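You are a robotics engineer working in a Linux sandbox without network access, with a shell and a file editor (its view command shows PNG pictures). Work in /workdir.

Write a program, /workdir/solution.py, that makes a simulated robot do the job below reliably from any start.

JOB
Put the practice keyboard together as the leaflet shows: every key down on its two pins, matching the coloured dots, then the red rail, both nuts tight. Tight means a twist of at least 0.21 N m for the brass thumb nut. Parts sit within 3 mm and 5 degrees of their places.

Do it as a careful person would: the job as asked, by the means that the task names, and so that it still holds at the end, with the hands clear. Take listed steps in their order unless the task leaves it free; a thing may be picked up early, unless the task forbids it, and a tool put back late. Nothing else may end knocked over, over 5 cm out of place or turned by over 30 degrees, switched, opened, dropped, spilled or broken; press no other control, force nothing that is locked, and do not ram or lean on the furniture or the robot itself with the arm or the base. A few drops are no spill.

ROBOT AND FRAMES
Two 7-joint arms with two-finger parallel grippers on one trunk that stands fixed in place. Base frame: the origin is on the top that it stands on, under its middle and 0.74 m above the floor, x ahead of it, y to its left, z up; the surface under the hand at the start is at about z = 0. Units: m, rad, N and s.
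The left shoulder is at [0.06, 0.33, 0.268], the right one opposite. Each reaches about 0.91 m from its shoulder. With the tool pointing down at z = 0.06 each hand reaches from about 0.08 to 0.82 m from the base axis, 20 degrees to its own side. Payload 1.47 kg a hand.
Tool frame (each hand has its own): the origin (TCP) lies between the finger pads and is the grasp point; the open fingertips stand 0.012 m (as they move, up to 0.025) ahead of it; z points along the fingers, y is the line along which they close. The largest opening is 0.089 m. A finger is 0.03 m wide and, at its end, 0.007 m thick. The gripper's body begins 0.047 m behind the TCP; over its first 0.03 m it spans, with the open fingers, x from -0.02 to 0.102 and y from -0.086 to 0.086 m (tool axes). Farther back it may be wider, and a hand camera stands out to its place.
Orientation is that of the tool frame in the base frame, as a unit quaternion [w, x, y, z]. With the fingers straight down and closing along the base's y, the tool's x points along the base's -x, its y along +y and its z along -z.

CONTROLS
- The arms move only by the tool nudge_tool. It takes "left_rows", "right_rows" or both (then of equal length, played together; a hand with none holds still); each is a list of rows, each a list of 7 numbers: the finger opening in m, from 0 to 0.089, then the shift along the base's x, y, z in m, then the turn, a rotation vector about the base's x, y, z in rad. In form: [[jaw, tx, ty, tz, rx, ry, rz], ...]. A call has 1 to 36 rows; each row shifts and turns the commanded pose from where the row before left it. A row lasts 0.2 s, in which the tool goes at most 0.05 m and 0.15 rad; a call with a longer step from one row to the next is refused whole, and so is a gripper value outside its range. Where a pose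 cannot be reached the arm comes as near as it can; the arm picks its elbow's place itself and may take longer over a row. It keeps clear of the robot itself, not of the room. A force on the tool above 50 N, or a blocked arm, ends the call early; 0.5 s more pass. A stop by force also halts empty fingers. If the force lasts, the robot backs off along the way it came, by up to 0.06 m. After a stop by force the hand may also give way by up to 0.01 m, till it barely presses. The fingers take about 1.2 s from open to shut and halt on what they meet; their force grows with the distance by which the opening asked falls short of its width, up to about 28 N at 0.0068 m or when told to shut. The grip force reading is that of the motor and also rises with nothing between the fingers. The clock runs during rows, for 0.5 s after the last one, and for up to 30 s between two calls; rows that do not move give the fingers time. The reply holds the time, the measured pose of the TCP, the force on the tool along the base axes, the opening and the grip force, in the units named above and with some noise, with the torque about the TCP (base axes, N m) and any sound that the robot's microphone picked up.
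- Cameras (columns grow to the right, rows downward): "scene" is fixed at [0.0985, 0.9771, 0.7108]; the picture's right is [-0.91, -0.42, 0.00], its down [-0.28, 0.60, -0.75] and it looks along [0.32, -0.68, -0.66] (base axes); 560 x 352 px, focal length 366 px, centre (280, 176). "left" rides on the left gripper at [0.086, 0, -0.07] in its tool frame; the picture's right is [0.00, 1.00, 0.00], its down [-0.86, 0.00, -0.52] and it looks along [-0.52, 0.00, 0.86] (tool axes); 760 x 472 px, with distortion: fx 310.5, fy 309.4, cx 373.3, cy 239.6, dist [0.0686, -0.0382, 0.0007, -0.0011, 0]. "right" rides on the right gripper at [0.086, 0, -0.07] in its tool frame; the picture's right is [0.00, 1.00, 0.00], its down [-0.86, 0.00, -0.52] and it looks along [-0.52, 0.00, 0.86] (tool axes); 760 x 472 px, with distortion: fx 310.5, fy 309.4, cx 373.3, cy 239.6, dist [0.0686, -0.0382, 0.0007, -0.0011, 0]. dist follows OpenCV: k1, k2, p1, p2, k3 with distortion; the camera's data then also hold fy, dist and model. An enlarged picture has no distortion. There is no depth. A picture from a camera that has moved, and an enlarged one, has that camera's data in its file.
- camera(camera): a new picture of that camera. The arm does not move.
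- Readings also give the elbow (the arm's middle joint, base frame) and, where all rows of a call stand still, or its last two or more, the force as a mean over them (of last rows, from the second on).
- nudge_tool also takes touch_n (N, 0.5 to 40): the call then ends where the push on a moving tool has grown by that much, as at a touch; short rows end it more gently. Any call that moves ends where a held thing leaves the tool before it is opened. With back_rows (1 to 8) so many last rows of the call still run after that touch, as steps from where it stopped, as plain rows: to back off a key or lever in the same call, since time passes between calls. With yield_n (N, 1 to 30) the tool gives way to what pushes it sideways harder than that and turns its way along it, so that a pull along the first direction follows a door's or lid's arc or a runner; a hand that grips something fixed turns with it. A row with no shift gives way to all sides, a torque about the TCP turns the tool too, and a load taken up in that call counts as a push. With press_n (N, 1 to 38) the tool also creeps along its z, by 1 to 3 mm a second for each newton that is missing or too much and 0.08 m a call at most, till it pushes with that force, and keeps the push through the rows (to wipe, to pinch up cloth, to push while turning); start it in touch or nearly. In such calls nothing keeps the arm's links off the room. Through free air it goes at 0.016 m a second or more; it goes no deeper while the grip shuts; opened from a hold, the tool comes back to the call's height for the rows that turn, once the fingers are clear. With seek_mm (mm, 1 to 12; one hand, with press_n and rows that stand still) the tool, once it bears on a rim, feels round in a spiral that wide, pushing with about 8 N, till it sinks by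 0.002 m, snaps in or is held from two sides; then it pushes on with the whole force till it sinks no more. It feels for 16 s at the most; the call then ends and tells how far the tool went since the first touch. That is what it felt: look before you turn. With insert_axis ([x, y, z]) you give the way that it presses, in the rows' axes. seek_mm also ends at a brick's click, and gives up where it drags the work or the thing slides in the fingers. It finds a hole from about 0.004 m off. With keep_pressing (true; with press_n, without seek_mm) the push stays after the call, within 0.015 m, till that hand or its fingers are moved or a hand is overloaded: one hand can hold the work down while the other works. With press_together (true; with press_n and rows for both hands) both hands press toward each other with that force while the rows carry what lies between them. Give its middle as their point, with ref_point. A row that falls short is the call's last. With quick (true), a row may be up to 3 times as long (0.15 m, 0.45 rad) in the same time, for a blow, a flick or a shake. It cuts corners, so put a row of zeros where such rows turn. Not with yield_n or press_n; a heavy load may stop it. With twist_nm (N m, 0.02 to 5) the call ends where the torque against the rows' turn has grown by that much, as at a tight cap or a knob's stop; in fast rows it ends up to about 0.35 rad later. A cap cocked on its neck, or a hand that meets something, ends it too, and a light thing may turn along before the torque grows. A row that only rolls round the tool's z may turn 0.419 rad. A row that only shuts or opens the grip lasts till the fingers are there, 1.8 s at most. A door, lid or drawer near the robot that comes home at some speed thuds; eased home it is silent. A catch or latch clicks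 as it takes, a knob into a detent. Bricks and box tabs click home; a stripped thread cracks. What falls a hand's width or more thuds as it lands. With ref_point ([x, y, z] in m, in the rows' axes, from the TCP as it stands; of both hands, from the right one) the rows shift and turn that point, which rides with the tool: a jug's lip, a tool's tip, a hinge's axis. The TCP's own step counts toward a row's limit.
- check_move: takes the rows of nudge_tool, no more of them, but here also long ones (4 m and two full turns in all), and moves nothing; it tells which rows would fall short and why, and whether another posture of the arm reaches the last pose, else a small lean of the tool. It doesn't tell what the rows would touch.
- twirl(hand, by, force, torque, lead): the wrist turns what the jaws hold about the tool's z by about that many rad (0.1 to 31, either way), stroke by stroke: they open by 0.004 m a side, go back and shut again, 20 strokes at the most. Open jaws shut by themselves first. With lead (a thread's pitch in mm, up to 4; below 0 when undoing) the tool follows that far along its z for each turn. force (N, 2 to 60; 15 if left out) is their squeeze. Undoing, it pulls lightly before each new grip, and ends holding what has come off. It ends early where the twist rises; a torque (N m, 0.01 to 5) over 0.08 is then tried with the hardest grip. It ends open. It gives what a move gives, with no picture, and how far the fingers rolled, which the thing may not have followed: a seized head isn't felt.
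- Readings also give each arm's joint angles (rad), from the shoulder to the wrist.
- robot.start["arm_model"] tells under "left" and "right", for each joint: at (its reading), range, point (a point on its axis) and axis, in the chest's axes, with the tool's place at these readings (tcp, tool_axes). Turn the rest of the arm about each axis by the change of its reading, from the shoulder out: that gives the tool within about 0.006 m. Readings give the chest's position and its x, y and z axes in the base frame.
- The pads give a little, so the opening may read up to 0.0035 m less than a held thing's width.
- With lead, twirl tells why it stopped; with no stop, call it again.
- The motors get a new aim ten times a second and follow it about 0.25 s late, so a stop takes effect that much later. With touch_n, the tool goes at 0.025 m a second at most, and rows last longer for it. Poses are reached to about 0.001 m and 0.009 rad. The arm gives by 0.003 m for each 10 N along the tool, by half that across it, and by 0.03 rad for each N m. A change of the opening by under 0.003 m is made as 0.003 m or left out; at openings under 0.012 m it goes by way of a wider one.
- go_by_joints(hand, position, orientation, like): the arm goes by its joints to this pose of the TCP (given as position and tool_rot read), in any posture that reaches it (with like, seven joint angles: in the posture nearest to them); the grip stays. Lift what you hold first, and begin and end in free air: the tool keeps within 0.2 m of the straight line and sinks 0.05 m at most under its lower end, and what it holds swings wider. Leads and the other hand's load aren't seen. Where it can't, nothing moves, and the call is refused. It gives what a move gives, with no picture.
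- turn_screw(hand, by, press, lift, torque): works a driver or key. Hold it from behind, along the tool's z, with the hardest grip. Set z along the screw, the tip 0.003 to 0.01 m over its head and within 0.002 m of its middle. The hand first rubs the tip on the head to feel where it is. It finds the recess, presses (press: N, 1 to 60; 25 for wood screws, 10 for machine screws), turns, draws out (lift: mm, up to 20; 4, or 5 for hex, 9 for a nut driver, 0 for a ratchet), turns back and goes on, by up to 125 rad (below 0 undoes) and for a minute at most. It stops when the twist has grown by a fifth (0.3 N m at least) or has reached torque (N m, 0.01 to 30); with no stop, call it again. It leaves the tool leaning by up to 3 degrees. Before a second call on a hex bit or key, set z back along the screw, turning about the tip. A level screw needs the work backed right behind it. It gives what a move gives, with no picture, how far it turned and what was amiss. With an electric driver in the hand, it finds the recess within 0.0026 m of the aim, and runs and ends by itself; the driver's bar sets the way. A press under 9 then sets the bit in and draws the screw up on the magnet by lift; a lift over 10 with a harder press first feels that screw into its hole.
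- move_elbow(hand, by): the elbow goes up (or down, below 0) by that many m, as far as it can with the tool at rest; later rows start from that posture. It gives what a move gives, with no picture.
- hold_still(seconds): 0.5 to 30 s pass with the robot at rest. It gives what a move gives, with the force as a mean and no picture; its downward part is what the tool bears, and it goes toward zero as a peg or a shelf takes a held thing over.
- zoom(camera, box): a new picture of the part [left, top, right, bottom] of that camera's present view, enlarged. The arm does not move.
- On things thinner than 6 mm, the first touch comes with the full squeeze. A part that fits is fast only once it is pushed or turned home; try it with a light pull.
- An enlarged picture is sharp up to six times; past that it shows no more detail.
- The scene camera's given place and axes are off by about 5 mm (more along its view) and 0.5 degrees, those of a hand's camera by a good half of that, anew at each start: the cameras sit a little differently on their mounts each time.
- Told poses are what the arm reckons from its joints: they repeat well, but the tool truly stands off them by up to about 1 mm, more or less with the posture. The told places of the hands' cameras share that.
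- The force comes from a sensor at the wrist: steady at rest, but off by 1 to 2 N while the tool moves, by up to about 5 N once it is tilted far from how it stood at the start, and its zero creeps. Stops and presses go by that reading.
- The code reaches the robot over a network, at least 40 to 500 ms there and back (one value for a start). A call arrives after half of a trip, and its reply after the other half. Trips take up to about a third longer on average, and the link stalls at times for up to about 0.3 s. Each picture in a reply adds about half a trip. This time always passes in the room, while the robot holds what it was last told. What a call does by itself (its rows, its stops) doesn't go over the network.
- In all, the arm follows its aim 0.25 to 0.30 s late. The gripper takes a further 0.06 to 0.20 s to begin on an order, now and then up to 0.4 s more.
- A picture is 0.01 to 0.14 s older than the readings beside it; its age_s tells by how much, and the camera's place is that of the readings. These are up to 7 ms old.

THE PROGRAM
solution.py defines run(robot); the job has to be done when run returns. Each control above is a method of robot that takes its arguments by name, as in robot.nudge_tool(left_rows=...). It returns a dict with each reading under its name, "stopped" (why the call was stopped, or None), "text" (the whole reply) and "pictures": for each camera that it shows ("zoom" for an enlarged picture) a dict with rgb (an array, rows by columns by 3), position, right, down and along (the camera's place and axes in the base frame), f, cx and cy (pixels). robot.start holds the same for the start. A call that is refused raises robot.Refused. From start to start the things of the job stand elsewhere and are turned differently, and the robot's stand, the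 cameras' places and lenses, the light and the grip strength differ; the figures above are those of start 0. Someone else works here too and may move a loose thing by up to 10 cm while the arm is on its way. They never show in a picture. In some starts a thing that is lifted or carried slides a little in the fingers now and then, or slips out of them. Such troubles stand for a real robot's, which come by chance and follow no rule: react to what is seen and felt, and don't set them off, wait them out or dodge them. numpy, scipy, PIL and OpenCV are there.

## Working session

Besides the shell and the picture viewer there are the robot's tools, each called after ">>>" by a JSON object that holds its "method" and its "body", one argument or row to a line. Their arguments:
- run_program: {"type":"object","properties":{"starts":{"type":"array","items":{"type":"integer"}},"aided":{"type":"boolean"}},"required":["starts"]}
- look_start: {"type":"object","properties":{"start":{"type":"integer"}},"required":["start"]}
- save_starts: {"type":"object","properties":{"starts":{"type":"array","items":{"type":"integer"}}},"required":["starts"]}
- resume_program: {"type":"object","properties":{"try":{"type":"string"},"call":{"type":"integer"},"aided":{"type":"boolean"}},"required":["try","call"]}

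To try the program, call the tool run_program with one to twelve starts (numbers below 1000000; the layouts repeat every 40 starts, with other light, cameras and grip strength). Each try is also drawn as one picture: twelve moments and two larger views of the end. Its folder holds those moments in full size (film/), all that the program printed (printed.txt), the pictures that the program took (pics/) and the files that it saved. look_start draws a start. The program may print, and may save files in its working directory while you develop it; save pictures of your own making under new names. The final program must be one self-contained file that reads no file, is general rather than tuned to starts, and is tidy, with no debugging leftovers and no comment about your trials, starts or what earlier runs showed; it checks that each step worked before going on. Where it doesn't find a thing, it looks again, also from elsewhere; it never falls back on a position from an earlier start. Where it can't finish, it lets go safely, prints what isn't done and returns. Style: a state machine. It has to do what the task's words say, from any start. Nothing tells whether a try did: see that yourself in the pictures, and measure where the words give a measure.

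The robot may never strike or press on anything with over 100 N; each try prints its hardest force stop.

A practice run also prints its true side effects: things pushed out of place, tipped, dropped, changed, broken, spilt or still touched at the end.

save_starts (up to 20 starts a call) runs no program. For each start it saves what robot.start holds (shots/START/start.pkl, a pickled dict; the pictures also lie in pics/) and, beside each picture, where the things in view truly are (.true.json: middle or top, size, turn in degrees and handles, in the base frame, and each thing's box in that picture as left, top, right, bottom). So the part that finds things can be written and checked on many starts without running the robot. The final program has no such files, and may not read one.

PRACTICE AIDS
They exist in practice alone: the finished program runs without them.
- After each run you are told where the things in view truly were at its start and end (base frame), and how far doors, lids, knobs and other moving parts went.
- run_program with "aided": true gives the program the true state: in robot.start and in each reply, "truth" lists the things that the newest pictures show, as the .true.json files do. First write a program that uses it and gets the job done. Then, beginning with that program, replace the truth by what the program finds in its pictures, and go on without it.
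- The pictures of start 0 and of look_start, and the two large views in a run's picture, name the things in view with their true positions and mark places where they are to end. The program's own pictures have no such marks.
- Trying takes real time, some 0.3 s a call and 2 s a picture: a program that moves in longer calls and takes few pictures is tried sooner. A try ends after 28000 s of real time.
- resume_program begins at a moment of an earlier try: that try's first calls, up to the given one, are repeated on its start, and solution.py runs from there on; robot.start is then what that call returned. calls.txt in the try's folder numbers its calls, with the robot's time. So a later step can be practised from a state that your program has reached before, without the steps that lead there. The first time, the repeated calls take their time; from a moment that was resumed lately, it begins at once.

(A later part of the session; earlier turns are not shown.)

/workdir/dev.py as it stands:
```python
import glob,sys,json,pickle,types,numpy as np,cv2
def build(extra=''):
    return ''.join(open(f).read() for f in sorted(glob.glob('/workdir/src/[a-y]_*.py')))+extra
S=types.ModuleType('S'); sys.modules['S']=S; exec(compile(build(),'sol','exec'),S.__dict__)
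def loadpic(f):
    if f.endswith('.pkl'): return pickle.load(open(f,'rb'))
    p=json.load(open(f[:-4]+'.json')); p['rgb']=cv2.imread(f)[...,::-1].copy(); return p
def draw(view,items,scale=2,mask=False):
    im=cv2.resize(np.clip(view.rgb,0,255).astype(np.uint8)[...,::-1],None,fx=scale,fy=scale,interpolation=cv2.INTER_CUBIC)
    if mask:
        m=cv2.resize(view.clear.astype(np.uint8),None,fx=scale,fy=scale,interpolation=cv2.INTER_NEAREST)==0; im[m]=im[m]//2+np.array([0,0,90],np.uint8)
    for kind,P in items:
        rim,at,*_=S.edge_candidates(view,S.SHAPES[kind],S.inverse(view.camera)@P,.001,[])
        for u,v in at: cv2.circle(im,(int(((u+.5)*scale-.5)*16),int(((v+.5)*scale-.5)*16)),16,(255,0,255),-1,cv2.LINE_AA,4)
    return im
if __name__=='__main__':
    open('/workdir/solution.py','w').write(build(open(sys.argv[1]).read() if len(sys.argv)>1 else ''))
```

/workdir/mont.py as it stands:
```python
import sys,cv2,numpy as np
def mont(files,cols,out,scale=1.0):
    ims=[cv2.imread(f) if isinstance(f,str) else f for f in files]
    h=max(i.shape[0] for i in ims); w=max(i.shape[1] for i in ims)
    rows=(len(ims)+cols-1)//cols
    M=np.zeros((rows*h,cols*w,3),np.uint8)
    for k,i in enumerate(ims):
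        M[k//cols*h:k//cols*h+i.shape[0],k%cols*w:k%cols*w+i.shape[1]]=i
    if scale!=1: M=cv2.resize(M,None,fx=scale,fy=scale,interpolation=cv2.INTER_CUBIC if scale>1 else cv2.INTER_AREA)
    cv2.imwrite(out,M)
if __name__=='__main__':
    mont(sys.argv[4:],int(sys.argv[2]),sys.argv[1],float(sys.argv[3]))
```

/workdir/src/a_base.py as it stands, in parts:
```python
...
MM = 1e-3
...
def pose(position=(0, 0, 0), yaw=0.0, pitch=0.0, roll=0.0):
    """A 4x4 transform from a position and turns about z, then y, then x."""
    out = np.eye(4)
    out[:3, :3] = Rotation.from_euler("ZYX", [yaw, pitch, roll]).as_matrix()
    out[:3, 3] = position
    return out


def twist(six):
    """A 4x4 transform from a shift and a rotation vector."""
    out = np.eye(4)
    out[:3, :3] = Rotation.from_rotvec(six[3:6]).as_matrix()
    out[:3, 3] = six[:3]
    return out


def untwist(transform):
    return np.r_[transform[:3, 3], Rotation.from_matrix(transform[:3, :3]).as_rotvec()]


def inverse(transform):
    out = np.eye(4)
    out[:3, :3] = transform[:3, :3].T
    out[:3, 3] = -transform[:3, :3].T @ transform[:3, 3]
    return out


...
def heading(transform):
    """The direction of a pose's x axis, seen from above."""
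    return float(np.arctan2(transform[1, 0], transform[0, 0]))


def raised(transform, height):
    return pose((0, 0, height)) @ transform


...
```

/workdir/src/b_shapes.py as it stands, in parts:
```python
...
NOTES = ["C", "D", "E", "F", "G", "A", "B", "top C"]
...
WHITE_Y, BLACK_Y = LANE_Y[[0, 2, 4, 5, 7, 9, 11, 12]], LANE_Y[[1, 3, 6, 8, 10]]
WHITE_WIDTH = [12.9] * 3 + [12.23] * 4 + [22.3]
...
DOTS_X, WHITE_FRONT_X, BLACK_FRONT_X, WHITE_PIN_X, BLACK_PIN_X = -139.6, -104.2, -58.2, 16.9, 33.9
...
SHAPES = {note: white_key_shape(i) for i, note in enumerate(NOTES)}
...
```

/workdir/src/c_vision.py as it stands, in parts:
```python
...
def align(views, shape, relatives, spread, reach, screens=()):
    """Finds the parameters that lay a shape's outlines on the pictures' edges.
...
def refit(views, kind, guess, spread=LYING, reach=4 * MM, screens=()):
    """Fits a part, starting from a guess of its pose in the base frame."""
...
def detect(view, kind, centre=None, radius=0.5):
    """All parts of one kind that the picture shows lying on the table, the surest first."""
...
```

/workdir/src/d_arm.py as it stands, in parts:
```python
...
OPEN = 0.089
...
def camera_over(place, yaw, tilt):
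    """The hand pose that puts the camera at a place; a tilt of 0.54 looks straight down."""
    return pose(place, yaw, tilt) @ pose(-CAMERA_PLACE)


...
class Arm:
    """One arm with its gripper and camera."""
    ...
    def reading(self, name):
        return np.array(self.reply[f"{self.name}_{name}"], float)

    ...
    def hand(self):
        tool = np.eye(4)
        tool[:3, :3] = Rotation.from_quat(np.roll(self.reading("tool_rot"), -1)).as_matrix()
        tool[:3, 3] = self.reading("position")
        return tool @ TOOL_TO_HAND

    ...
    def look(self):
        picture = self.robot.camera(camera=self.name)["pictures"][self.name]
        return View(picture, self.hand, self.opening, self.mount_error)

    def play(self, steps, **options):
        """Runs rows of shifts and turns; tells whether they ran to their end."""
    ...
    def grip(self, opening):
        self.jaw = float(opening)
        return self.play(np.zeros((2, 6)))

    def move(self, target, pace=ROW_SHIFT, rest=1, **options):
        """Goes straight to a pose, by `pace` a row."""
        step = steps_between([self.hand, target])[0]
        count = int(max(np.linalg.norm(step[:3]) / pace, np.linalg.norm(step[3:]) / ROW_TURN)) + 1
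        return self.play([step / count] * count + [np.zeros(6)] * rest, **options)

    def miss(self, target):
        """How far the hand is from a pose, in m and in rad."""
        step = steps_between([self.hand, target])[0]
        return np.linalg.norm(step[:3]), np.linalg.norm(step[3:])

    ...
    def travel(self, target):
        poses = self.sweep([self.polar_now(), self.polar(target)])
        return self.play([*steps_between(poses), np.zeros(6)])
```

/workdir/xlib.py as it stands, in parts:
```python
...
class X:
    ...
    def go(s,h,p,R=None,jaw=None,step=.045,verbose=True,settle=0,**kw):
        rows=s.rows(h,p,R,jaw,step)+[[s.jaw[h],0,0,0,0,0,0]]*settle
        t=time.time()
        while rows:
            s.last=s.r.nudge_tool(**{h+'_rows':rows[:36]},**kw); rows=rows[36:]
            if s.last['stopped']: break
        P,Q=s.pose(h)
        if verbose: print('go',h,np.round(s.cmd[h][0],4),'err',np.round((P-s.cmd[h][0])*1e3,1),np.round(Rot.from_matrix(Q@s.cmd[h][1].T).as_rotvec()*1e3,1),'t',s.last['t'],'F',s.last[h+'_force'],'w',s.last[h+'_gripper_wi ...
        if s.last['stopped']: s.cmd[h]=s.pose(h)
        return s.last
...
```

```bash
cd /workdir && head -60 runs/011_start0/printed.txt | cut -c1-420
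```

```text
0.2 ['stopped', 'text', 'every row is in reach', 'truth', 'pictures'] every row is in reach
0.17 ['stopped', 'text', 'left hand would fall short', 'truth', 'pictures'] left hand would fall short: row 6 (row 6: the arm would meet the robot's body; short by 0.097 m and 0.0 rad; no clear posture reaches the last pose from here; it does with the tool turned by [-0.227, 0.122, 0.0] rad about the base axes)
0.15 ['stopped', 'text', 'left hand would fall short', 'truth', 'pictures'] left hand would fall short: row 5, 6 (row 5: the arm would meet the robot's body; short by 0.027 m and 0.0 rad; no clear posture reaches the last pose from here; it does with the tool turned by [-0.471, 0.244, 0.0] rad about the base axes)
0.13 ['stopped', 'text', 'left hand would fall short', 'truth', 'pictures'] left hand would fall short: row 4, 5, 6 (row 4: the arm would meet the robot's body; short by 0.016 m and 0.0 rad; no clear posture reaches the last pose from here; it does with the tool turned by [-0.157, 0.506, 0.0] rad about the base axes)
0.11 ['stopped', 'text', 'left hand would fall short', 'truth', 'pictures'] left hand would fall short: row 5, 6, 7 (row 5: the arm would meet the robot's body; short by 0.045 m and 0.0 rad; no clear posture reaches the last pose from here)
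0.3 0.0 [ 0.888 -0.906 -0.89   2.391 -0.661  1.456 -2.515]
   every row is in reach
   left hand would fall short: row 6 (row 6: the arm would meet the robot's body; short by 0.097 m and 0.0 rad; n
   left hand would fall short: row 5, 6 (row 5: the arm would meet the robot's body; short by 0.027 m and 0.0 rad
   left hand would fall short: row 4, 5, 6 (row 4: the arm would meet the robot's body; short by 0.016 m and 0.0 
   left hand would fall short: row 5, 6, 7 (row 5: the arm would meet the robot's body; short by 0.045 m and 0.0 
0.3 1.6 [ 0.536 -0.658 -0.684  2.419 -0.414  1.292 -1.159]
   every row is in reach
   left hand would fall short: row 6 (row 6: joint 2, 4 at its end (1 is at the shoulder); short by 0.015 m and 0
   left hand would fall short: row 5, 6 (row 5: the arm would meet the robot's body; short by 0.008 m and 0.0 rad
   left hand would fall short: row 5, 6 (row 5: the arm would meet the robot's body; short by 0.028 m and 0.0 rad
   left hand would fall short: row 5, 6, 7 (row 5: the arm would meet the robot's body; short by 0.005 m and 0.0 
0.3 3.1 [ 0.194 -0.546 -0.415  2.436 -0.223  1.22   0.175]
   every row is in reach
   left hand would fall short: row 6 (row 6: joint 2, 4 at its end (1 is at the shoulder); short by 0.015 m and 0
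   left hand would fall short: row 6 (row 6: joint 2, 4 at its end (1 is at the shoulder); short by 0.049 m and 0
   left hand would fall short: row 6 (row 6: joint 2, 4 at its end (1 is at the shoulder); short by 0.077 m and 0
   left hand would fall short: row 6, 7 (row 6: the arm would meet the robot's body; short by 0.024 m and 0.0 rad
0.3 4.7 [-0.131 -0.496 -0.147  2.436 -0.075  1.203  1.625]
   every row is in reach
   left hand would fall short: row 6 (row 6: joint 2, 4 at its end (1 is at the shoulder); short by 0.015 m and 0
   left hand would fall short: row 5, 6 (row 5: the arm would meet the robot's body; short by 0.008 m and 0.0 rad
   left hand would fall short: row 5, 6 (row 5: the arm would meet the robot's body; short by 0.029 m and 0.0 rad
   left hand would fall short: row 5, 6, 7 (row 5: the arm would meet the robot's body; short by 0.005 m and 0.0 
1.4 0.0 [ 0.119 -1.272 -0.946  2.344 -0.909  1.77  -2.26 ]
   every row is in reach
   left hand would fall short: row 6 (row 6: the arm would meet the robot's body; short by 0.096 m and 0.0 rad; n
   left hand would fall short: row 5, 6 (row 5: the arm would meet the robot's body; short by 0.024 m and 0.0 rad
   left hand would fall short: row 4, 5, 6 (row 4: the arm would meet the robot's body; short by 0.015 m and 0.0 
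   left hand would fall short: row 5, 6, 7 (row 5: the arm would meet the robot's body; short by 0.043 m and 0.0 
1.4 1.6 [-0.154 -0.963 -0.911  2.386 -0.705  1.497 -0.867]
   every row is in reach
   left hand would fall short: row 6 (row 6: joint 4 at its end (1 is at the shoulder); short by 0.015 m and 0.0 
   left hand would fall short: row 5, 6 (row 5: the arm would meet the robot's body; short by 0.007 m and 0.0 rad
   left hand would fall short: row 5, 6 (row 5: the arm would meet the robot's body; short by 0.026 m and 0.0 rad
   left hand would fall short: row 5, 6, 7 (row 5: the arm would meet the robot's body; short by 0.004 m and 0.0 
1.4 3.1 [-0.478 -0.705 -0.742  2.414 -0.469  1.323  0.401]
   every row is in reach
   every row is in reach
   left hand would fall short: row 6 (row 6: joint 2, 4 at its end (1 is at the shoulder); short by 0.048 m and 0
   left hand would fall short: row 6 (row 6: joint 2, 4 at its end (1 is at the shoulder); short by 0.075 m and 0
   left hand would fall short: row 6, 7 (row 6: the arm would meet the robot's body; short by 0.025 m and 0.0 rad
1.4 4.7 [-0.85  -0.565 -0.466  2.44  -0.258  1.227  1.799]
   every row is in reach
   left hand would fall short: row 6 (row 6: joint 2, 4 at its end (1 is at the shoulder); short by 0.008 m and 0
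   left hand would fall short: row 5, 6 (row 5: the arm would meet the robot's body; short by 0.008 m and 0.0 rad
   left hand would fall short: row 5, 6 (row 5: the arm would meet the robot's body; short by 0.029 m and 0.0 rad
   left hand would fall short: row 5, 6, 7 (row 5: the arm would meet the robot's body; short by 0.008 m and 0.0 
-1.0 0.0 [ 1.47  -0.538 -0.398  2.435 -0.211  1.218 -2.95 ]
   every row is in reach
   left hand would fall short: row 5, 6 (row 5: the arm would meet the robot's body; short by 0.005 m and 0.0 rad
   left hand would fall short: row 5, 6 (row 5: the arm would meet the robot's body; short by 0.022 m and 0.0 rad
   left hand would fall short: row 4, 5, 6 (row 4: the arm would meet the robot's body; short by 0.012 m and 0.0 
   left hand would fall short: row 5, 6, 7 (row 5: the arm would meet the robot's body; short by 0.042 m and 0.0 
-1.0 1.6 [ 1.152 -0.494 -0.127  2.438 -0.066  1.199 -1.48 ]
```

```bash
cd /workdir
cat > x_key.py <<'EOF'

import pickle
def f6(T): v=untwist(T); return f"{np.round(v[:3]*1e3,2)} {np.round(v[3:]*1e3,1)}"
def extra(r): return [l for l in r['text'].split('\n') if not l.startswith(('left_','right_','chest','t:','truth','left joints','right joints'))]
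def calibrate(arm, frame):
    views=[]
    for yaw,tilt in ((-.8,.45),(.8,.45),(0,.3)):
        H=frame@pose((-.05,0,0),yaw)@camera_over((0,0,.25),0,tilt)
        arm.travel(H); v=arm.look(); views.append(v)
        s=refit([v],'frame',frame,reach=8*MM); s=refit([v],'frame',s.pose,reach=3*MM)
        print(' cal view',f6(s.pose),s.share,s.count,s.colour); frame=pose((*s.pose[:2,3],0),heading(s.pose))
    spread=[.003]*3+[.006]*3+[.005,.005,.0005,.001,.001,.02]
    vals,share,count=align(views,SHAPES['frame'],lambda p:[inverse(v.told@twist(p[:6]))@frame@twist(p[6:]) for v in views],spread,6*MM)
    print('cal',np.round(vals*1e3,2),share,count)
    arm.mount_error=vals[:6]
    return frame@twist(vals[6:])
def servo(arm,T):
    for k in range(4):
        d,a=arm.miss(T)
        print('   servo',f6(inverse(T)@arm.hand))
        if d<.00025 and a<.002: break
        arm.move(T)
def run(robot):
    arms=[Arm(robot,n) for n in('left','right')]
    for a in arms: a.move(raised(a.hand,.37-a.hand[2,3]))
    L,R=arms
    R.travel(pose((.25,-.62,.37),-1))
    frame=calibrate(L,pose((.411,.094,0),np.radians(-4)))
    print('frame',f6(frame))
    placed=[]
    for note,c in (('D',(.375,.323)),('E',(.382,-.067)),('G',(.39,.244))):
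        i=NOTES.index(note); arm=L
        part=pose((*c,0),0)
        arm.jaw=OPEN
        for k in range(3):
            arm.travel(part@camera_over((-.06,0,.26),0,.3))
            d=detect(arm.look(),note,part[:2,3],.25)[0]; print(note,f6(d.pose),d.share,d.count,d.colour); part=pose((*d.pose[:2,3],0),heading(d.pose))
            grasp=pose((.038,0,.037))
            arm.jaw=WHITE_WIDTH[i]*MM+.009
            arm.move(raised(part@grasp,.04),rest=2)
            s=refit([arm.look()],note,part,reach=3*MM); print(' hover',f6(inverse(part)@s.pose),s.share,s.count,s.colour)
            if s.share>.7: break
        part=pose((*s.pose[:2,3],0),heading(s.pose))
        arm.move(raised(part@grasp,.016)); print(' above',f6(inverse(part@grasp)@arm.hand))
        arm.move(part@grasp,pace=.005,touch_n=4); print(' down',f6(inverse(part@grasp)@arm.hand),extra(arm.reply))
        arm.grip(0); print(' grip',arm.opening,arm.reading('gripper_force'),arm.reading('force'))
        arm.move(raised(arm.hand,.11)); print(' lift',arm.opening,arm.reading('force'),extra(arm.reply))
        arm.travel(frame@pose((.015,WHITE_Y[i]*MM,.16),0,.4)); print(' carry',arm.opening,extra(arm.reply))
        HELD=(.003,.001,.0015,.004,.04,.008)
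        v=arm.look(); h=refit([v],note,arm.hand@inverse(grasp),HELD); held=inverse(arm.hand)@h.pose
        print(' held',f6(grasp@held),h.share,h.count,h.colour)
        fs=refit([v],'frame',frame,(.003,.003,.0005,.002,.002,.01),3*MM,placed+[(SHAPES[note],h.pose)]); print(' frame',f6(inverse(frame)@fs.pose),fs.share,fs.count,fs.colour)
        F=fs.pose
        rel=pose(((WHITE_PIN_X+.3)*MM,WHITE_Y[i]*MM,.0372),0,-.03)
        T=F@rel@inverse(held)
        arm.move(raised(T,.028)); servo(arm,raised(T,.028))
        v=arm.look(); h=refit([v],note,arm.hand@held,HELD); print(' held2',f6(grasp@inverse(arm.hand)@h.pose),h.share,h.count)
        fs=refit([v],'frame',F,(.003,.003,.0003,.001,.001,.002),2*MM,placed+[(SHAPES[note],h.pose)]); print(' frame2',f6(inverse(F)@fs.pose),fs.share,fs.count,fs.colour)
        for dz in (.018,.008,0):
            arm.move(raised(T,dz),pace=.004,touch_n=4); print(' low',dz,f6(inverse(raised(T,dz))@arm.hand),arm.reading('force'),extra(arm.reply))
            if arm.reply['stopped']: break
        v=arm.look(); h=refit([v],note,arm.hand@held,HELD); print(' held3',f6(grasp@inverse(arm.hand)@h.pose),h.share,h.count)
        arm.grip(WHITE_WIDTH[i]*MM+.006); print(' open',arm.opening)
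        arm.look()
        arm.move(raised(arm.hand,.04))
        arm.jaw=OPEN
        arm.move(frame@camera_over((-.06,WHITE_Y[i]*MM,.26),0,.3))
        v=arm.look(); seat=pose((WHITE_PIN_X*MM,WHITE_Y[i]*MM,.030),0,.028)
        fs=refit([v],'frame',frame,(.003,.003,.0005,.002,.002,.01),3*MM,placed+[(SHAPES[note],frame@seat)]); print(' frame3',f6(inverse(frame)@fs.pose),fs.share,fs.count,fs.colour)
        k=refit([v],note,fs.pose@seat,(.003,.003,.003,.02,.03,.02),screens=placed); print(' seated',f6(inverse(fs.pose)@k.pose),k.share,k.count,k.colour)
        placed.append((SHAPES[note],k.pose))
EOF
python3 dev.py x_key.py
```

```text
(no output)
```

>>> {"method": "run_program", "body": {
  "starts": [0],
  "aided": true
}}

```text
start 0: the program crashed; ended at 77 s after 65 calls; force stops 0; side effects: none; picture: runs/012_start0/film.png
truly, at the start (base frame, m): key frame middle [0.411, 0.094, 0.042], turned -94.0 degrees; white c key middle [0.483, -0.362, 0.011], turned 99.0 degrees; white d key middle [0.375, 0.323, 0.011], turned -89.0 degrees; white e key middle [0.382, -0.067, 0.011], turned -90.0 degrees; white f key middle [0.42, -0.282, 0.011], turned -88.0 degrees; white g key middle [0.39, 0.244, 0.011], turned -90.0 degrees; white a key middle [0.386, -0.165, 0.011], turned -91.0 degrees; white b key middle [0.302, 0.547, 0.011], turned -115.0 degrees; white top c key middle [0.39, 0.425, 0.011], turned -90.0 degrees; black key middle [0.398, 0.278, 0.017], turned -91.0 degrees; black key middle [0.367, 0.373, 0.017], turned -92.0 degrees; black key middle [0.416, 0.458, 0.017], turned -90.0 degrees; black key middle [0.462, -0.109, 0.017], turned -89.0 degrees; black key middle [0.188, -0.209, 0.017], turned 94.0 degrees;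 key stop rail middle [0.177, 0.101, 0.007], turned 88.0 degrees; brass thumb nut middle [0.133, 0.146, 0.008], turned -93.0 degrees
truly, at the end (base frame, m): key frame middle [0.411, 0.094, 0.042], turned -94.0 degrees; white c key middle [0.483, -0.362, 0.011], turned 99.0 degrees; white d key middle [0.42, 0.152, 0.042], turned -94.0 degrees; white e key middle [0.419, 0.128, 0.042], turned -94.0 degrees; white f key middle [0.42, -0.282, 0.011], turned -88.0 degrees; white g key middle [0.299, 0.234, 0.011], turned -91.0 degrees; white a key middle [0.386, -0.165, 0.011], turned -91.0 degrees; white b key middle [0.302, 0.547, 0.011], turned -115.0 degrees; white top c key middle [0.39, 0.425, 0.011], turned -90.0 degrees; black key middle [0.398, 0.278, 0.017], turned -91.0 degrees; black key middle [0.367, 0.373, 0.017], turned -92.0 degrees; black key middle [0.416, 0.458, 0.017], turned -90.0 degrees; black key middle [0.462, -0.109, 0.017], turned -89.0 degrees; key stop rail middle [0.177, 0.101, 0.007], turned 88.0 degrees; brass thumb nut middle [0.133, 0.146, 0.008], turned -93.0 degrees; brass thumb nut middle [0.193, -0.134, 0.008], turned -23.0 degrees
  -3.6]
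 held2 [0.43 0.22 0.07] [-0.2  1.3 -1.4] 0.9714285714285714 70
 frame2 [ 0.61 -0.15  0.25] [-0.2 -0.1  1.3] 0.6276595744680851 94 0.0
 low 0.018 [-0.22  0.02  0.3 ] [ 1.8  3.1 -7.7] [ 0.4  1.8 -0.4] []
 low 0.008 [ 0.02  0.64 -0.4 ] [ 2.2 -0.9  6.3] [0.8 2.7 0.2] []
 low 0 [0.59 0.17 0.68] [ 0.1 -1.   2.4] [0.  3.9 0.6] []
 held3 [0.64 0.62 0.06] [-0.1  4.1 -3.6] 1.0 72
 open 0.0189
 frame3 [-0.28 -0.12  0.01] [-1.3  0.3  0.4] 0.8238636363636364 352 0.9346910294201475
 seated [17.05 58.47 29.84] [-0.2  0.6 -5.9] 0.98 150 0.9720810421340096
E [ 3.9359e+02 -7.2150e+01 -2.8000e-01] [-0.  -0.  -2.3] 1.0 147 0.9720690330672718
 hover [-0.57  0.44 -0.17] [ 0.   0.7 -2.1] 0.9666666666666667 90 0.6836570703205689
 above [-0.22 -0.32 16.  ] [-6.  -2.  -1.7]
 down [ 0.68  0.58 -0.2 ] [2.  2.  0.3] []
 grip 0.0128 27.8 [0.  0.2 0.1]
 lift 0.0128 [ 0.   0.2 -0.6] []
 carry 0.0128 []
 held [0.05 0.6  0.31] [-0.1 -0.6 -0.8] 0.9295774647887324 71 0.653160165556952
 frame [-0.11  0.03  0.11] [-0.5 -0.2  0.8] 0.7720588235294118 272 0.0070717438887348575
   servo [ 0.09 -0.15 -0.31] [ 3.5 -0.2  1. ]
   servo [ 0.21 -0.35 -0.22] [ 3.5 -0.2  3. ]
   servo [-0.42  0.31  0.4 ] [-4.5 -4.4 -6.9]
   servo [0.88 0.3  0.16] [-0.7  7.7  3.1]
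 held2 [ 0.18  0.54 -0.32] [-0.1  0.7 -0.1] 1.0 71
 frame2 [-0.17  0.36  0.31] [-0.2 -0.1  0.4] 0.654320987654321 81 0.0
 low 0.018 [-0.02  0.14 -0.01] [ 3.5 -2.2  1. ] [ 0.   0.5 -0.2] []
 low 0.008 [-0.24  0.63  0.2 ] [-6.6  1.5  1.1] [-0.2  1.  -0.7] []
 low 0 [0.18 0.25 0.08] [ 1.3  5.8 -1. ] [-0.1  0.7 -0.7] []
 held3 [-0.16  0.41 -0.47] [-0.  -2.3 -1.6] 0.9857142857142858 70
 open 0.0189
 frame3 [0.01 0.19 0.14] [-0.6 -0.1  0.3] 0.8168168168168168 333 0.9200293816811251
 seated [17.37 30.19 29.74] [-2.7  1.2 -4.5] 0.9591836734693877 147 0.9721262458962138
G [ 4.0124e+02  2.4539e+02 -2.5000e-01] [ 0.  -0.3 -0.3] 1.0 150 0.9635797784706216
 hover [-1.81  2.22 -0.01] [-0.   0.  -8.7] 0.06666666666666667 90 0.002696724729434292
Traceback (most recent call last):
  File "solution.py", line 660, in run
    d=detect(arm.look(),note,part[:2,3],.25)[0]; print(note,f6(d.pose),d.share,d.count,d.colour); part=pose((*d.pose[:2,3],0),heading(d.pose))
      ~~~~~~~~~~~~~~~~~~~~~~~~~~~~~~~~~~~~~~^^^
IndexError: list index out of range
```

```bash
cd /workdir && head -32 runs/012_start0/printed.txt | cut -c1-200; ls runs/012_start0/pics | tr '\n' ' '; python3 -c "
from mont import mont
import glob
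f=sorted(glob.glob('runs/012_start0/pics/*left.png'))
mont(f[13:19],3,'v/a.png',0.85)"
```

```text
 cal view [ 4.0924e+02  9.4850e+01 -5.0000e-02] [ -0.4   0.1 -62.9] 0.8427835051546392 388 0.9405493201266029
 cal view [4.0993e+02 9.1750e+01 1.2000e-01] [ -0.9  -1.  -63.2] 0.8389610389610389 385 0.7392864739378808
 cal view [4.0918e+02 9.2980e+01 2.0000e-02] [ -1.   -0.8 -64.2] 0.8386075949367089 316 0.0
cal [ 0.14  2.11 -0.26 -0.01  1.78  1.58  1.87  0.66  0.51 -0.1  -0.11 -0.45] 0.8319559228650137 1089
frame [411.09  93.52   0.51] [ -0.1  -0.1 -64.6]
D [ 3.8635e+02  3.2315e+02 -2.1000e-01] [0.  0.1 9.4] 1.0 150 0.9713516011079086
 hover [ 0.14  0.45 -0.16] [ 0.   0.6 -0.2] 1.0 90 0.6832414758285134
 above [-0.49  0.45 16.5 ] [-0.  -4.   0.8]
 down [-0.39 -0.45 -0.3 ] [-0.  -4.   0.8] []
 grip 0.0128 28.6 [-0.2  0.1  0.1]
 lift 0.0128 [-0.1  0.3 -0.8] []
 carry 0.0128 []
 held [0.7  0.53 0.52] [-0.1  2.4 -0.4] 0.9444444444444444 72 0.6283023149368689
 frame [-0.06 -0.1   0.15] [-0.9 -0.6 -0.2] 0.8 295 0.013435526380877052
   servo [0.28 0.15 0.39] [1.9 5.1 2.3]
   servo [-0.14  0.23 -0.1 ] [ 0.4 -7.   4.3]
   servo [-0.13  0.13  0.2 ] [-0.2  5.  -3.6]
   servo [-0.04  0.24  0.1 ] [-0.2  5.  -3.6]
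 held2 [0.43 0.22 0.07] [-0.2  1.3 -1.4] 0.9714285714285714 70
 frame2 [ 0.61 -0.15  0.25] [-0.2 -0.1  1.3] 0.6276595744680851 94 0.0
 low 0.018 [-0.22  0.02  0.3 ] [ 1.8  3.1 -7.7] [ 0.4  1.8 -0.4] []
 low 0.008 [ 0.02  0.64 -0.4 ] [ 2.2 -0.9  6.3] [0.8 2.7 0.2] []
 low 0 [0.59 0.17 0.68] [ 0.1 -1.   2.4] [0.  3.9 0.6] []
 held3 [0.64 0.62 0.06] [-0.1  4.1 -3.6] 1.0 72
 open 0.0189
 frame3 [-0.28 -0.12  0.01] [-1.3  0.3  0.4] 0.8238636363636364 352 0.9346910294201475
 seated [17.05 58.47 29.84] [-0.2  0.6 -5.9] 0.98 150 0.9720810421340096
E [ 3.9359e+02 -7.2150e+01 -2.8000e-01] [-0.  -0.  -2.3] 1.0 147 0.9720690330672718
 hover [-0.57  0.44 -0.17] [ 0.   0.7 -2.1] 0.9666666666666667 90 0.6836570703205689
 above [-0.22 -0.32 16.  ] [-6.  -2.  -1.7]
 down [ 0.68  0.58 -0.2 ] [2.  2.  0.3] []
 grip 0.0128 27.8 [0.  0.2 0.1]
000_left.json 000_left.png 000_right.json 000_right.png 000_scene.json 000_scene.png 006_left.json 006_left.png 009_left.json 009_left.png 011_left.json 011_left.png 014_left.json 014_left.png 016_left.json 016_left.png 023_left.json 023_left.png 030_left.json 030_left.png 035_left.json 035_left.png 037_left.json 037_left.png 041_left.json 041_left.png 043_left.json 043_left.png 046_left.json 046_left.png 053_left.json 053_left.png 060_left.json 060_left.png 065_left.json 065_left.png 067_left.json 067_left.png 071_left.json 071_left.png 073_left.json 073_left.png 075_left.json 075_left.png 078_left.json 078_left.png 
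```

View /workdir/v/a.png

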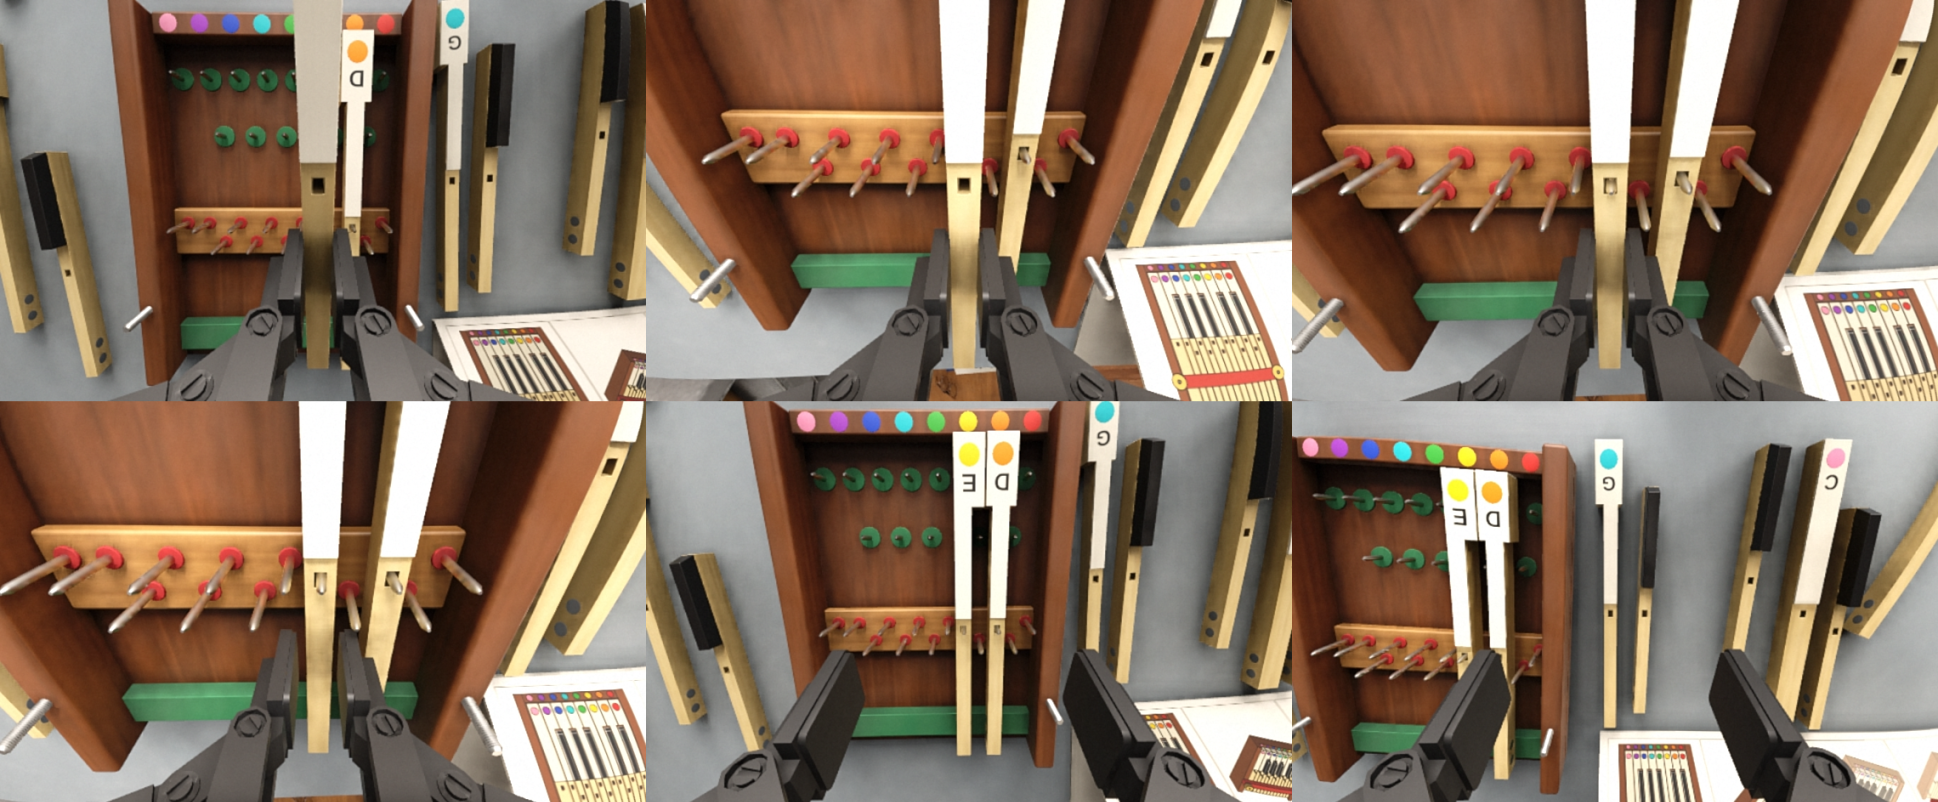

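```bash
cd /workdir && cat > xdbg.py <<'EOF'

import pickle
np.set_printoptions(suppress=True,linewidth=200)
def f6(T): v=untwist(T); return "["+" ".join(f"{x*1e3:.2f}" for x in v[:3])+" | "+" ".join(f"{x*1e3:.1f}" for x in v[3:])+"]"
def extra(r): return [l for l in r['text'].split('\n') if not l.startswith(('left_','right_','chest','t:','truth','left joints','right joints'))]
EOF
cat xdbg.py > x_step.py; cat >> x_step.py <<'EOF'
def run(robot):
    arms=[Arm(robot,n) for n in('left','right')]
    for a in arms: a.move(raised(a.hand,.37-a.hand[2,3]))
    L,R=arms
    R.travel(pose((.25,-.62,.37),-1))
    T=pose((.46,.15,.25),-.06)
    L.travel(T)
    def do(step,n=1,rest=1,**kw):
        nonlocal T
        step=np.array(step,float)*1e-3
        L.play([step/n]*n+[np.zeros(6)]*rest,**kw)
        T=T.copy(); T[:3,3]+=step[:3]; T[:3,:3]=Rotation.from_rotvec(step[3:]).as_matrix()@T[:3,:3]
        print(np.round(step*1e3,1),f6(inverse(T)@L.hand),L.reading('joint angles'))
    for k in range(3): do([0]*6)
    for k in range(5): do([0,0,-8,0,0,0],2)
    for k in range(4): do([0,0,-8,0,0,0],2,touch_n=4)
    for k in range(6): do([0,0,0,0,0,2])
    for k in range(6): do([0,0,0,0,0,-2])
    for k in range(5): do([0,.3,0,0,0,0])
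    for k in range(5): do([0,-.3,0,0,0,0])
    for k in range(2): do([0]*6,rest=8)
    do([0,0,40,0,0,0],2)
    for k in range(5): do([0,0,-8,0,0,0],2)
EOF
python3 dev.py x_step.py
```

```text
(no output)
```

>>> {"method": "run_program", "body": {
  "starts": [0],
  "aided": true
}}

```text
start 0: the program ran to its end; ended at 59 s after 46 calls; force stops 0; side effects: none; picture: runs/013_start0/film.png
truly, at the start (base frame, m): key frame middle [0.411, 0.094, 0.042], turned -94.0 degrees; white c key middle [0.483, -0.362, 0.011], turned 99.0 degrees; white d key middle [0.375, 0.323, 0.011], turned -89.0 degrees; white e key middle [0.382, -0.067, 0.011], turned -90.0 degrees; white f key middle [0.42, -0.282, 0.011], turned -88.0 degrees; white g key middle [0.39, 0.244, 0.011], turned -90.0 degrees; white a key middle [0.386, -0.165, 0.011], turned -91.0 degrees; white b key middle [0.302, 0.547, 0.011], turned -115.0 degrees; white top c key middle [0.39, 0.425, 0.011], turned -90.0 degrees; black key middle [0.398, 0.278, 0.017], turned -91.0 degrees; black key middle [0.367, 0.373, 0.017], turned -92.0 degrees; black key middle [0.416, 0.458, 0.017], turned -90.0 degrees; black key middle [0.462, -0.109, 0.017], turned -89.0 degrees; black key middle [0.188, -0.209, 0.017], turned 94.0 degrees; key stop rail middle [0.177, 0.101, 0.007], turned 88.0 degrees; brass thumb nut middle [0.133, 0.146, 0.008], turned -93.0 degrees
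truly, at the end (base frame, m): key frame middle [0.411, 0.094, 0.042], turned -94.0 degrees; white c key middle [0.483, -0.362, 0.011], turned 99.0 degrees; white d key middle [0.375, 0.323, 0.011], turned -89.0 degrees; white e key middle [0.382, -0.067, 0.011], turned -90.0 degrees; white f key middle [0.42, -0.282, 0.011], turned -88.0 degrees; white g key middle [0.39, 0.244, 0.011], turned -90.0 degrees; white a key middle [0.386, -0.165, 0.011], turned -91.0 degrees; white b key middle [0.302, 0.547, 0.011], turned -115.0 degrees; white top c key middle [0.39, 0.425, 0.011], turned -90.0 degrees; black key middle [0.398, 0.278, 0.017], turned -91.0 degrees; black key middle [0.367, 0.373, 0.017], turned -92.0 degrees; black key middle [0.416, 0.458, 0.017], turned -90.0 degrees; black key middle [0.462, -0.109, 0.017], turned -89.0 degrees; black key middle [0.188, -0.209, 0.017], turned 94.0 degrees; key stop rail middle [0.177, 0.101, 0.007], turned 88.0 degrees; brass thumb nut middle [0.133, 0.146, 0.008], turned -93.0 degrees
-0.113 -1.171  2.241 -0.131  0.949 -2.667]
[ 0.  0.  0.  0.  0. -2.] [-0.09 -0.11 -0.10 | 0.1 -2.0 4.0] [ 1.616 -0.113 -1.171  2.241 -0.131  0.949 -2.667]
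[ 0.  0.  0.  0.  0. -2.] [-0.09 -0.11 -0.10 | 0.0 0.0 -4.0] [ 1.618 -0.113 -1.171  2.241 -0.131  0.949 -2.676]
[ 0.  0.  0.  0.  0. -2.] [-0.09 -0.11 -0.10 | 0.0 0.0 -2.0] [ 1.616 -0.113 -1.171  2.241 -0.131  0.949 -2.676]
[ 0.  0.  0.  0.  0. -2.] [-0.09 -0.11 -0.10 | 0.1 -2.0 0.0] [ 1.616 -0.113 -1.171  2.241 -0.131  0.949 -2.676]
[0.  0.3 0.  0.  0.  0. ] [-0.08 -0.41 -0.10 | 0.0 0.0 0.0] [ 1.616 -0.113 -1.171  2.241 -0.131  0.949 -2.676]
[0.  0.3 0.  0.  0.  0. ] [-0.06 -0.70 -0.10 | 0.1 -2.0 0.0] [ 1.616 -0.113 -1.171  2.241 -0.131  0.949 -2.676]
[0.  0.3 0.  0.  0.  0. ] [-0.69 -0.14 -0.30 | 0.0 0.0 0.0] [ 1.614 -0.12  -1.169  2.243 -0.136  0.949 -2.672]
[0.  0.3 0.  0.  0.  0. ] [0.40 0.02 -0.50 | 0.1 -2.0 0.0] [ 1.614 -0.115 -1.173  2.241 -0.131  0.949 -2.677]
[0.  0.3 0.  0.  0.  0. ] [0.32 -0.28 -0.50 | 0.0 0.0 0.0] [ 1.614 -0.115 -1.173  2.241 -0.131  0.949 -2.677]
[ 0.  -0.3  0.   0.   0.   0. ] [0.30 0.02 -0.50 | 0.1 -2.0 0.0] [ 1.614 -0.115 -1.173  2.241 -0.131  0.949 -2.677]
[ 0.  -0.3  0.   0.   0.   0. ] [0.28 0.32 -0.50 | 0.0 0.0 0.0] [ 1.614 -0.115 -1.173  2.241 -0.131  0.949 -2.677]
[ 0.  -0.3  0.   0.   0.   0. ] [-0.16 -0.71 -0.30 | 0.1 -2.0 0.0] [ 1.616 -0.113 -1.171  2.241 -0.129  0.948 -2.676]
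[ 0.  -0.3  0.   0.   0.   0. ] [-0.18 -0.31 -0.40 | 0.0 0.0 0.0] [ 1.616 -0.113 -1.171  2.241 -0.129  0.948 -2.676]
[ 0.  -0.3  0.   0.   0.   0. ] [-0.20 -0.01 -0.30 | 0.0 0.0 0.0] [ 1.616 -0.113 -1.171  2.241 -0.129  0.948 -2.676]
[0. 0. 0. 0. 0. 0.] [-0.20 -0.01 -0.30 | 0.1 -2.0 0.0] [ 1.616 -0.113 -1.171  2.241 -0.129  0.948 -2.676]
[0. 0. 0. 0. 0. 0.] [-0.20 -0.01 -0.40 | 0.0 0.0 0.0] [ 1.616 -0.113 -1.171  2.241 -0.129  0.948 -2.676]
[ 0.  0. 40.  0.  0.  0.] [0.12 -0.39 -0.30 | 0.1 -2.0 0.0] [ 1.574 -0.204 -1.094  2.168 -0.208  1.077 -2.613]
[ 0.  0. -8.  0.  0.  0.] [0.02 -0.30 -0.40 | 0.0 0.0 2.0] [ 1.578 -0.187 -1.105  2.183 -0.194  1.052 -2.623]
[ 0.  0. -8.  0.  0.  0.] [0.01 -0.10 -0.30 | 0.0 0.0 0.0] [ 1.581 -0.171 -1.117  2.199 -0.182  1.026 -2.634]
[ 0.  0. -8.  0.  0.  0.] [0.14 -0.59 -0.50 | 0.0 0.0 0.0] [ 1.587 -0.15  -1.129  2.213 -0.162  1.    -2.649]
[ 0.  0. -8.  0.  0.  0.] [-0.09 -0.21 -0.40 | 0.0 0.0 2.0] [ 1.592 -0.131 -1.14   2.227 -0.145  0.974 -2.665]
[ 0.  0. -8.  0.  0.  0.] [0.00 0.00 -0.20 | 0.0 0.0 0.0] [ 1.595 -0.106 -1.152  2.239 -0.12   0.948 -2.683]
```

```bash
cd /workdir && cat runs/013_start0/printed.txt
```

```text
[0. 0. 0. 0. 0. 0.] [-0.10 -0.01 -0.40 | 0.0 0.0 0.0] [ 1.552 -0.248 -1.045  2.101 -0.232  1.175 -2.59 ]
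[0. 0. 0. 0. 0. 0.] [-0.10 -0.01 -0.40 | 0.0 0.0 0.0] [ 1.552 -0.246 -1.045  2.101 -0.232  1.175 -2.59 ]
[0. 0. 0. 0. 0. 0.] [-0.10 -0.01 -0.40 | 0.0 0.0 0.0] [ 1.552 -0.246 -1.045  2.101 -0.232  1.175 -2.59 ]
[ 0.  0. -8.  0.  0.  0.] [0.20 0.01 -0.30 | 0.0 0.0 2.0] [ 1.553 -0.236 -1.054  2.117 -0.225  1.152 -2.595]
[ 0.  0. -8.  0.  0.  0.] [0.00 0.00 -0.40 | 0.0 0.0 2.0] [ 1.555 -0.225 -1.063  2.136 -0.218  1.126 -2.602]
[ 0.  0. -8.  0.  0.  0.] [-0.11 0.19 -0.30 | 0.0 0.0 0.0] [ 1.555 -0.213 -1.072  2.152 -0.211  1.101 -2.609]
[ 0.  0. -8.  0.  0.  0.] [-0.12 0.29 -0.50 | 0.0 0.0 2.0] [ 1.592 -0.213 -1.108  2.168 -0.216  1.079 -2.606]
[ 0.  0. -8.  0.  0.  0.] [0.09 0.21 -0.40 | 0.0 0.0 2.0] [ 1.597 -0.195 -1.122  2.183 -0.204  1.052 -2.616]
[ 0.  0. -8.  0.  0.  0.] [-0.11 0.09 -0.70 | 0.0 0.0 2.0] [ 1.6   -0.18  -1.133  2.199 -0.19   1.026 -2.627]
[ 0.  0. -8.  0.  0.  0.] [0.19 0.11 -0.40 | 0.0 0.0 2.0] [ 1.606 -0.159 -1.147  2.213 -0.173  1.002 -2.642]
[ 0.  0. -8.  0.  0.  0.] [-0.01 0.20 -0.50 | 0.0 0.0 2.0] [ 1.613 -0.138 -1.159  2.227 -0.154  0.974 -2.656]
[ 0.  0. -8.  0.  0.  0.] [-0.10 -0.01 -0.10 | 0.0 0.0 2.0] [ 1.618 -0.113 -1.173  2.241 -0.131  0.949 -2.676]
[0. 0. 0. 0. 0. 2.] [-0.09 -0.11 0.00 | 0.0 0.0 -2.0] [ 1.618 -0.115 -1.173  2.241 -0.131  0.949 -2.676]
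[0. 0. 0. 0. 0. 2.] [-0.09 -0.11 -0.10 | 0.0 0.0 -4.0] [ 1.618 -0.115 -1.173  2.241 -0.131  0.949 -2.676]
[0. 0. 0. 0. 0. 2.] [-0.09 -0.11 -0.10 | 0.0 0.0 -6.0] [ 1.618 -0.115 -1.173  2.241 -0.131  0.949 -2.676]
[0. 0. 0. 0. 0. 2.] [-0.09 -0.11 -0.10 | 0.1 -2.0 4.0] [ 1.616 -0.113 -1.171  2.241 -0.131  0.949 -2.667]
[0. 0. 0. 0. 0. 2.] [-0.09 -0.10 -0.10 | 0.0 0.0 0.0] [ 1.616 -0.113 -1.171  2.241 -0.131  0.949 -2.667]
[0. 0. 0. 0. 0. 2.] [-0.10 -0.10 -0.10 | 0.0 0.0 -2.0] [ 1.616 -0.113 -1.171  2.241 -0.131  0.949 -2.667]
[ 0.  0.  0.  0.  0. -2.] [-0.09 -0.10 -0.10 | 0.0 0.0 0.0] [ 1.616 -0.113 -1.171  2.241 -0.131  0.949 -2.667]
[ 0.  0.  0.  0.  0. -2.] [-0.09 -0.11 -0.10 | 0.0 0.0 2.0] [ 1.616 -0.113 -1.171  2.241 -0.131  0.949 -2.667]
[ 0.  0.  0.  0.  0. -2.] [-0.09 -0.11 -0.10 | 0.1 -2.0 4.0] [ 1.616 -0.113 -1.171  2.241 -0.131  0.949 -2.667]
[ 0.  0.  0.  0.  0. -2.] [-0.09 -0.11 -0.10 | 0.0 0.0 -4.0] [ 1.618 -0.113 -1.171  2.241 -0.131  0.949 -2.676]
[ 0.  0.  0.  0.  0. -2.] [-0.09 -0.11 -0.10 | 0.0 0.0 -2.0] [ 1.616 -0.113 -1.171  2.241 -0.131  0.949 -2.676]
[ 0.  0.  0.  0.  0. -2.] [-0.09 -0.11 -0.10 | 0.1 -2.0 0.0] [ 1.616 -0.113 -1.171  2.241 -0.131  0.949 -2.676]
[0.  0.3 0.  0.  0.  0. ] [-0.08 -0.41 -0.10 | 0.0 0.0 0.0] [ 1.616 -0.113 -1.171  2.241 -0.131  0.949 -2.676]
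[0.  0.3 0.  0.  0.  0. ] [-0.06 -0.70 -0.10 | 0.1 -2.0 0.0] [ 1.616 -0.113 -1.171  2.241 -0.131  0.949 -2.676]
[0.  0.3 0.  0.  0.  0. ] [-0.69 -0.14 -0.30 | 0.0 0.0 0.0] [ 1.614 -0.12  -1.169  2.243 -0.136  0.949 -2.672]
[0.  0.3 0.  0.  0.  0. ] [0.40 0.02 -0.50 | 0.1 -2.0 0.0] [ 1.614 -0.115 -1.173  2.241 -0.131  0.949 -2.677]
[0.  0.3 0.  0.  0.  0. ] [0.32 -0.28 -0.50 | 0.0 0.0 0.0] [ 1.614 -0.115 -1.173  2.241 -0.131  0.949 -2.677]
[ 0.  -0.3  0.   0.   0.   0. ] [0.30 0.02 -0.50 | 0.1 -2.0 0.0] [ 1.614 -0.115 -1.173  2.241 -0.131  0.949 -2.677]
[ 0.  -0.3  0.   0.   0.   0. ] [0.28 0.32 -0.50 | 0.0 0.0 0.0] [ 1.614 -0.115 -1.173  2.241 -0.131  0.949 -2.677]
[ 0.  -0.3  0.   0.   0.   0. ] [-0.16 -0.71 -0.30 | 0.1 -2.0 0.0] [ 1.616 -0.113 -1.171  2.241 -0.129  0.948 -2.676]
[ 0.  -0.3  0.   0.   0.   0. ] [-0.18 -0.31 -0.40 | 0.0 0.0 0.0] [ 1.616 -0.113 -1.171  2.241 -0.129  0.948 -2.676]
[ 0.  -0.3  0.   0.   0.   0. ] [-0.20 -0.01 -0.30 | 0.0 0.0 0.0] [ 1.616 -0.113 -1.171  2.241 -0.129  0.948 -2.676]
[0. 0. 0. 0. 0. 0.] [-0.20 -0.01 -0.30 | 0.1 -2.0 0.0] [ 1.616 -0.113 -1.171  2.241 -0.129  0.948 -2.676]
[0. 0. 0. 0. 0. 0.] [-0.20 -0.01 -0.40 | 0.0 0.0 0.0] [ 1.616 -0.113 -1.171  2.241 -0.129  0.948 -2.676]
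[ 0.  0. 40.  0.  0.  0.] [0.12 -0.39 -0.30 | 0.1 -2.0 0.0] [ 1.574 -0.204 -1.094  2.168 -0.208  1.077 -2.613]
[ 0.  0. -8.  0.  0.  0.] [0.02 -0.30 -0.40 | 0.0 0.0 2.0] [ 1.578 -0.187 -1.105  2.183 -0.194  1.052 -2.623]
[ 0.  0. -8.  0.  0.  0.] [0.01 -0.10 -0.30 | 0.0 0.0 0.0] [ 1.581 -0.171 -1.117  2.199 -0.182  1.026 -2.634]
[ 0.  0. -8.  0.  0.  0.] [0.14 -0.59 -0.50 | 0.0 0.0 0.0] [ 1.587 -0.15  -1.129  2.213 -0.162  1.    -2.649]
[ 0.  0. -8.  0.  0.  0.] [-0.09 -0.21 -0.40 | 0.0 0.0 2.0] [ 1.592 -0.131 -1.14   2.227 -0.145  0.974 -2.665]
[ 0.  0. -8.  0.  0.  0.] [0.00 0.00 -0.20 | 0.0 0.0 0.0] [ 1.595 -0.106 -1.152  2.239 -0.12   0.948 -2.683]
```

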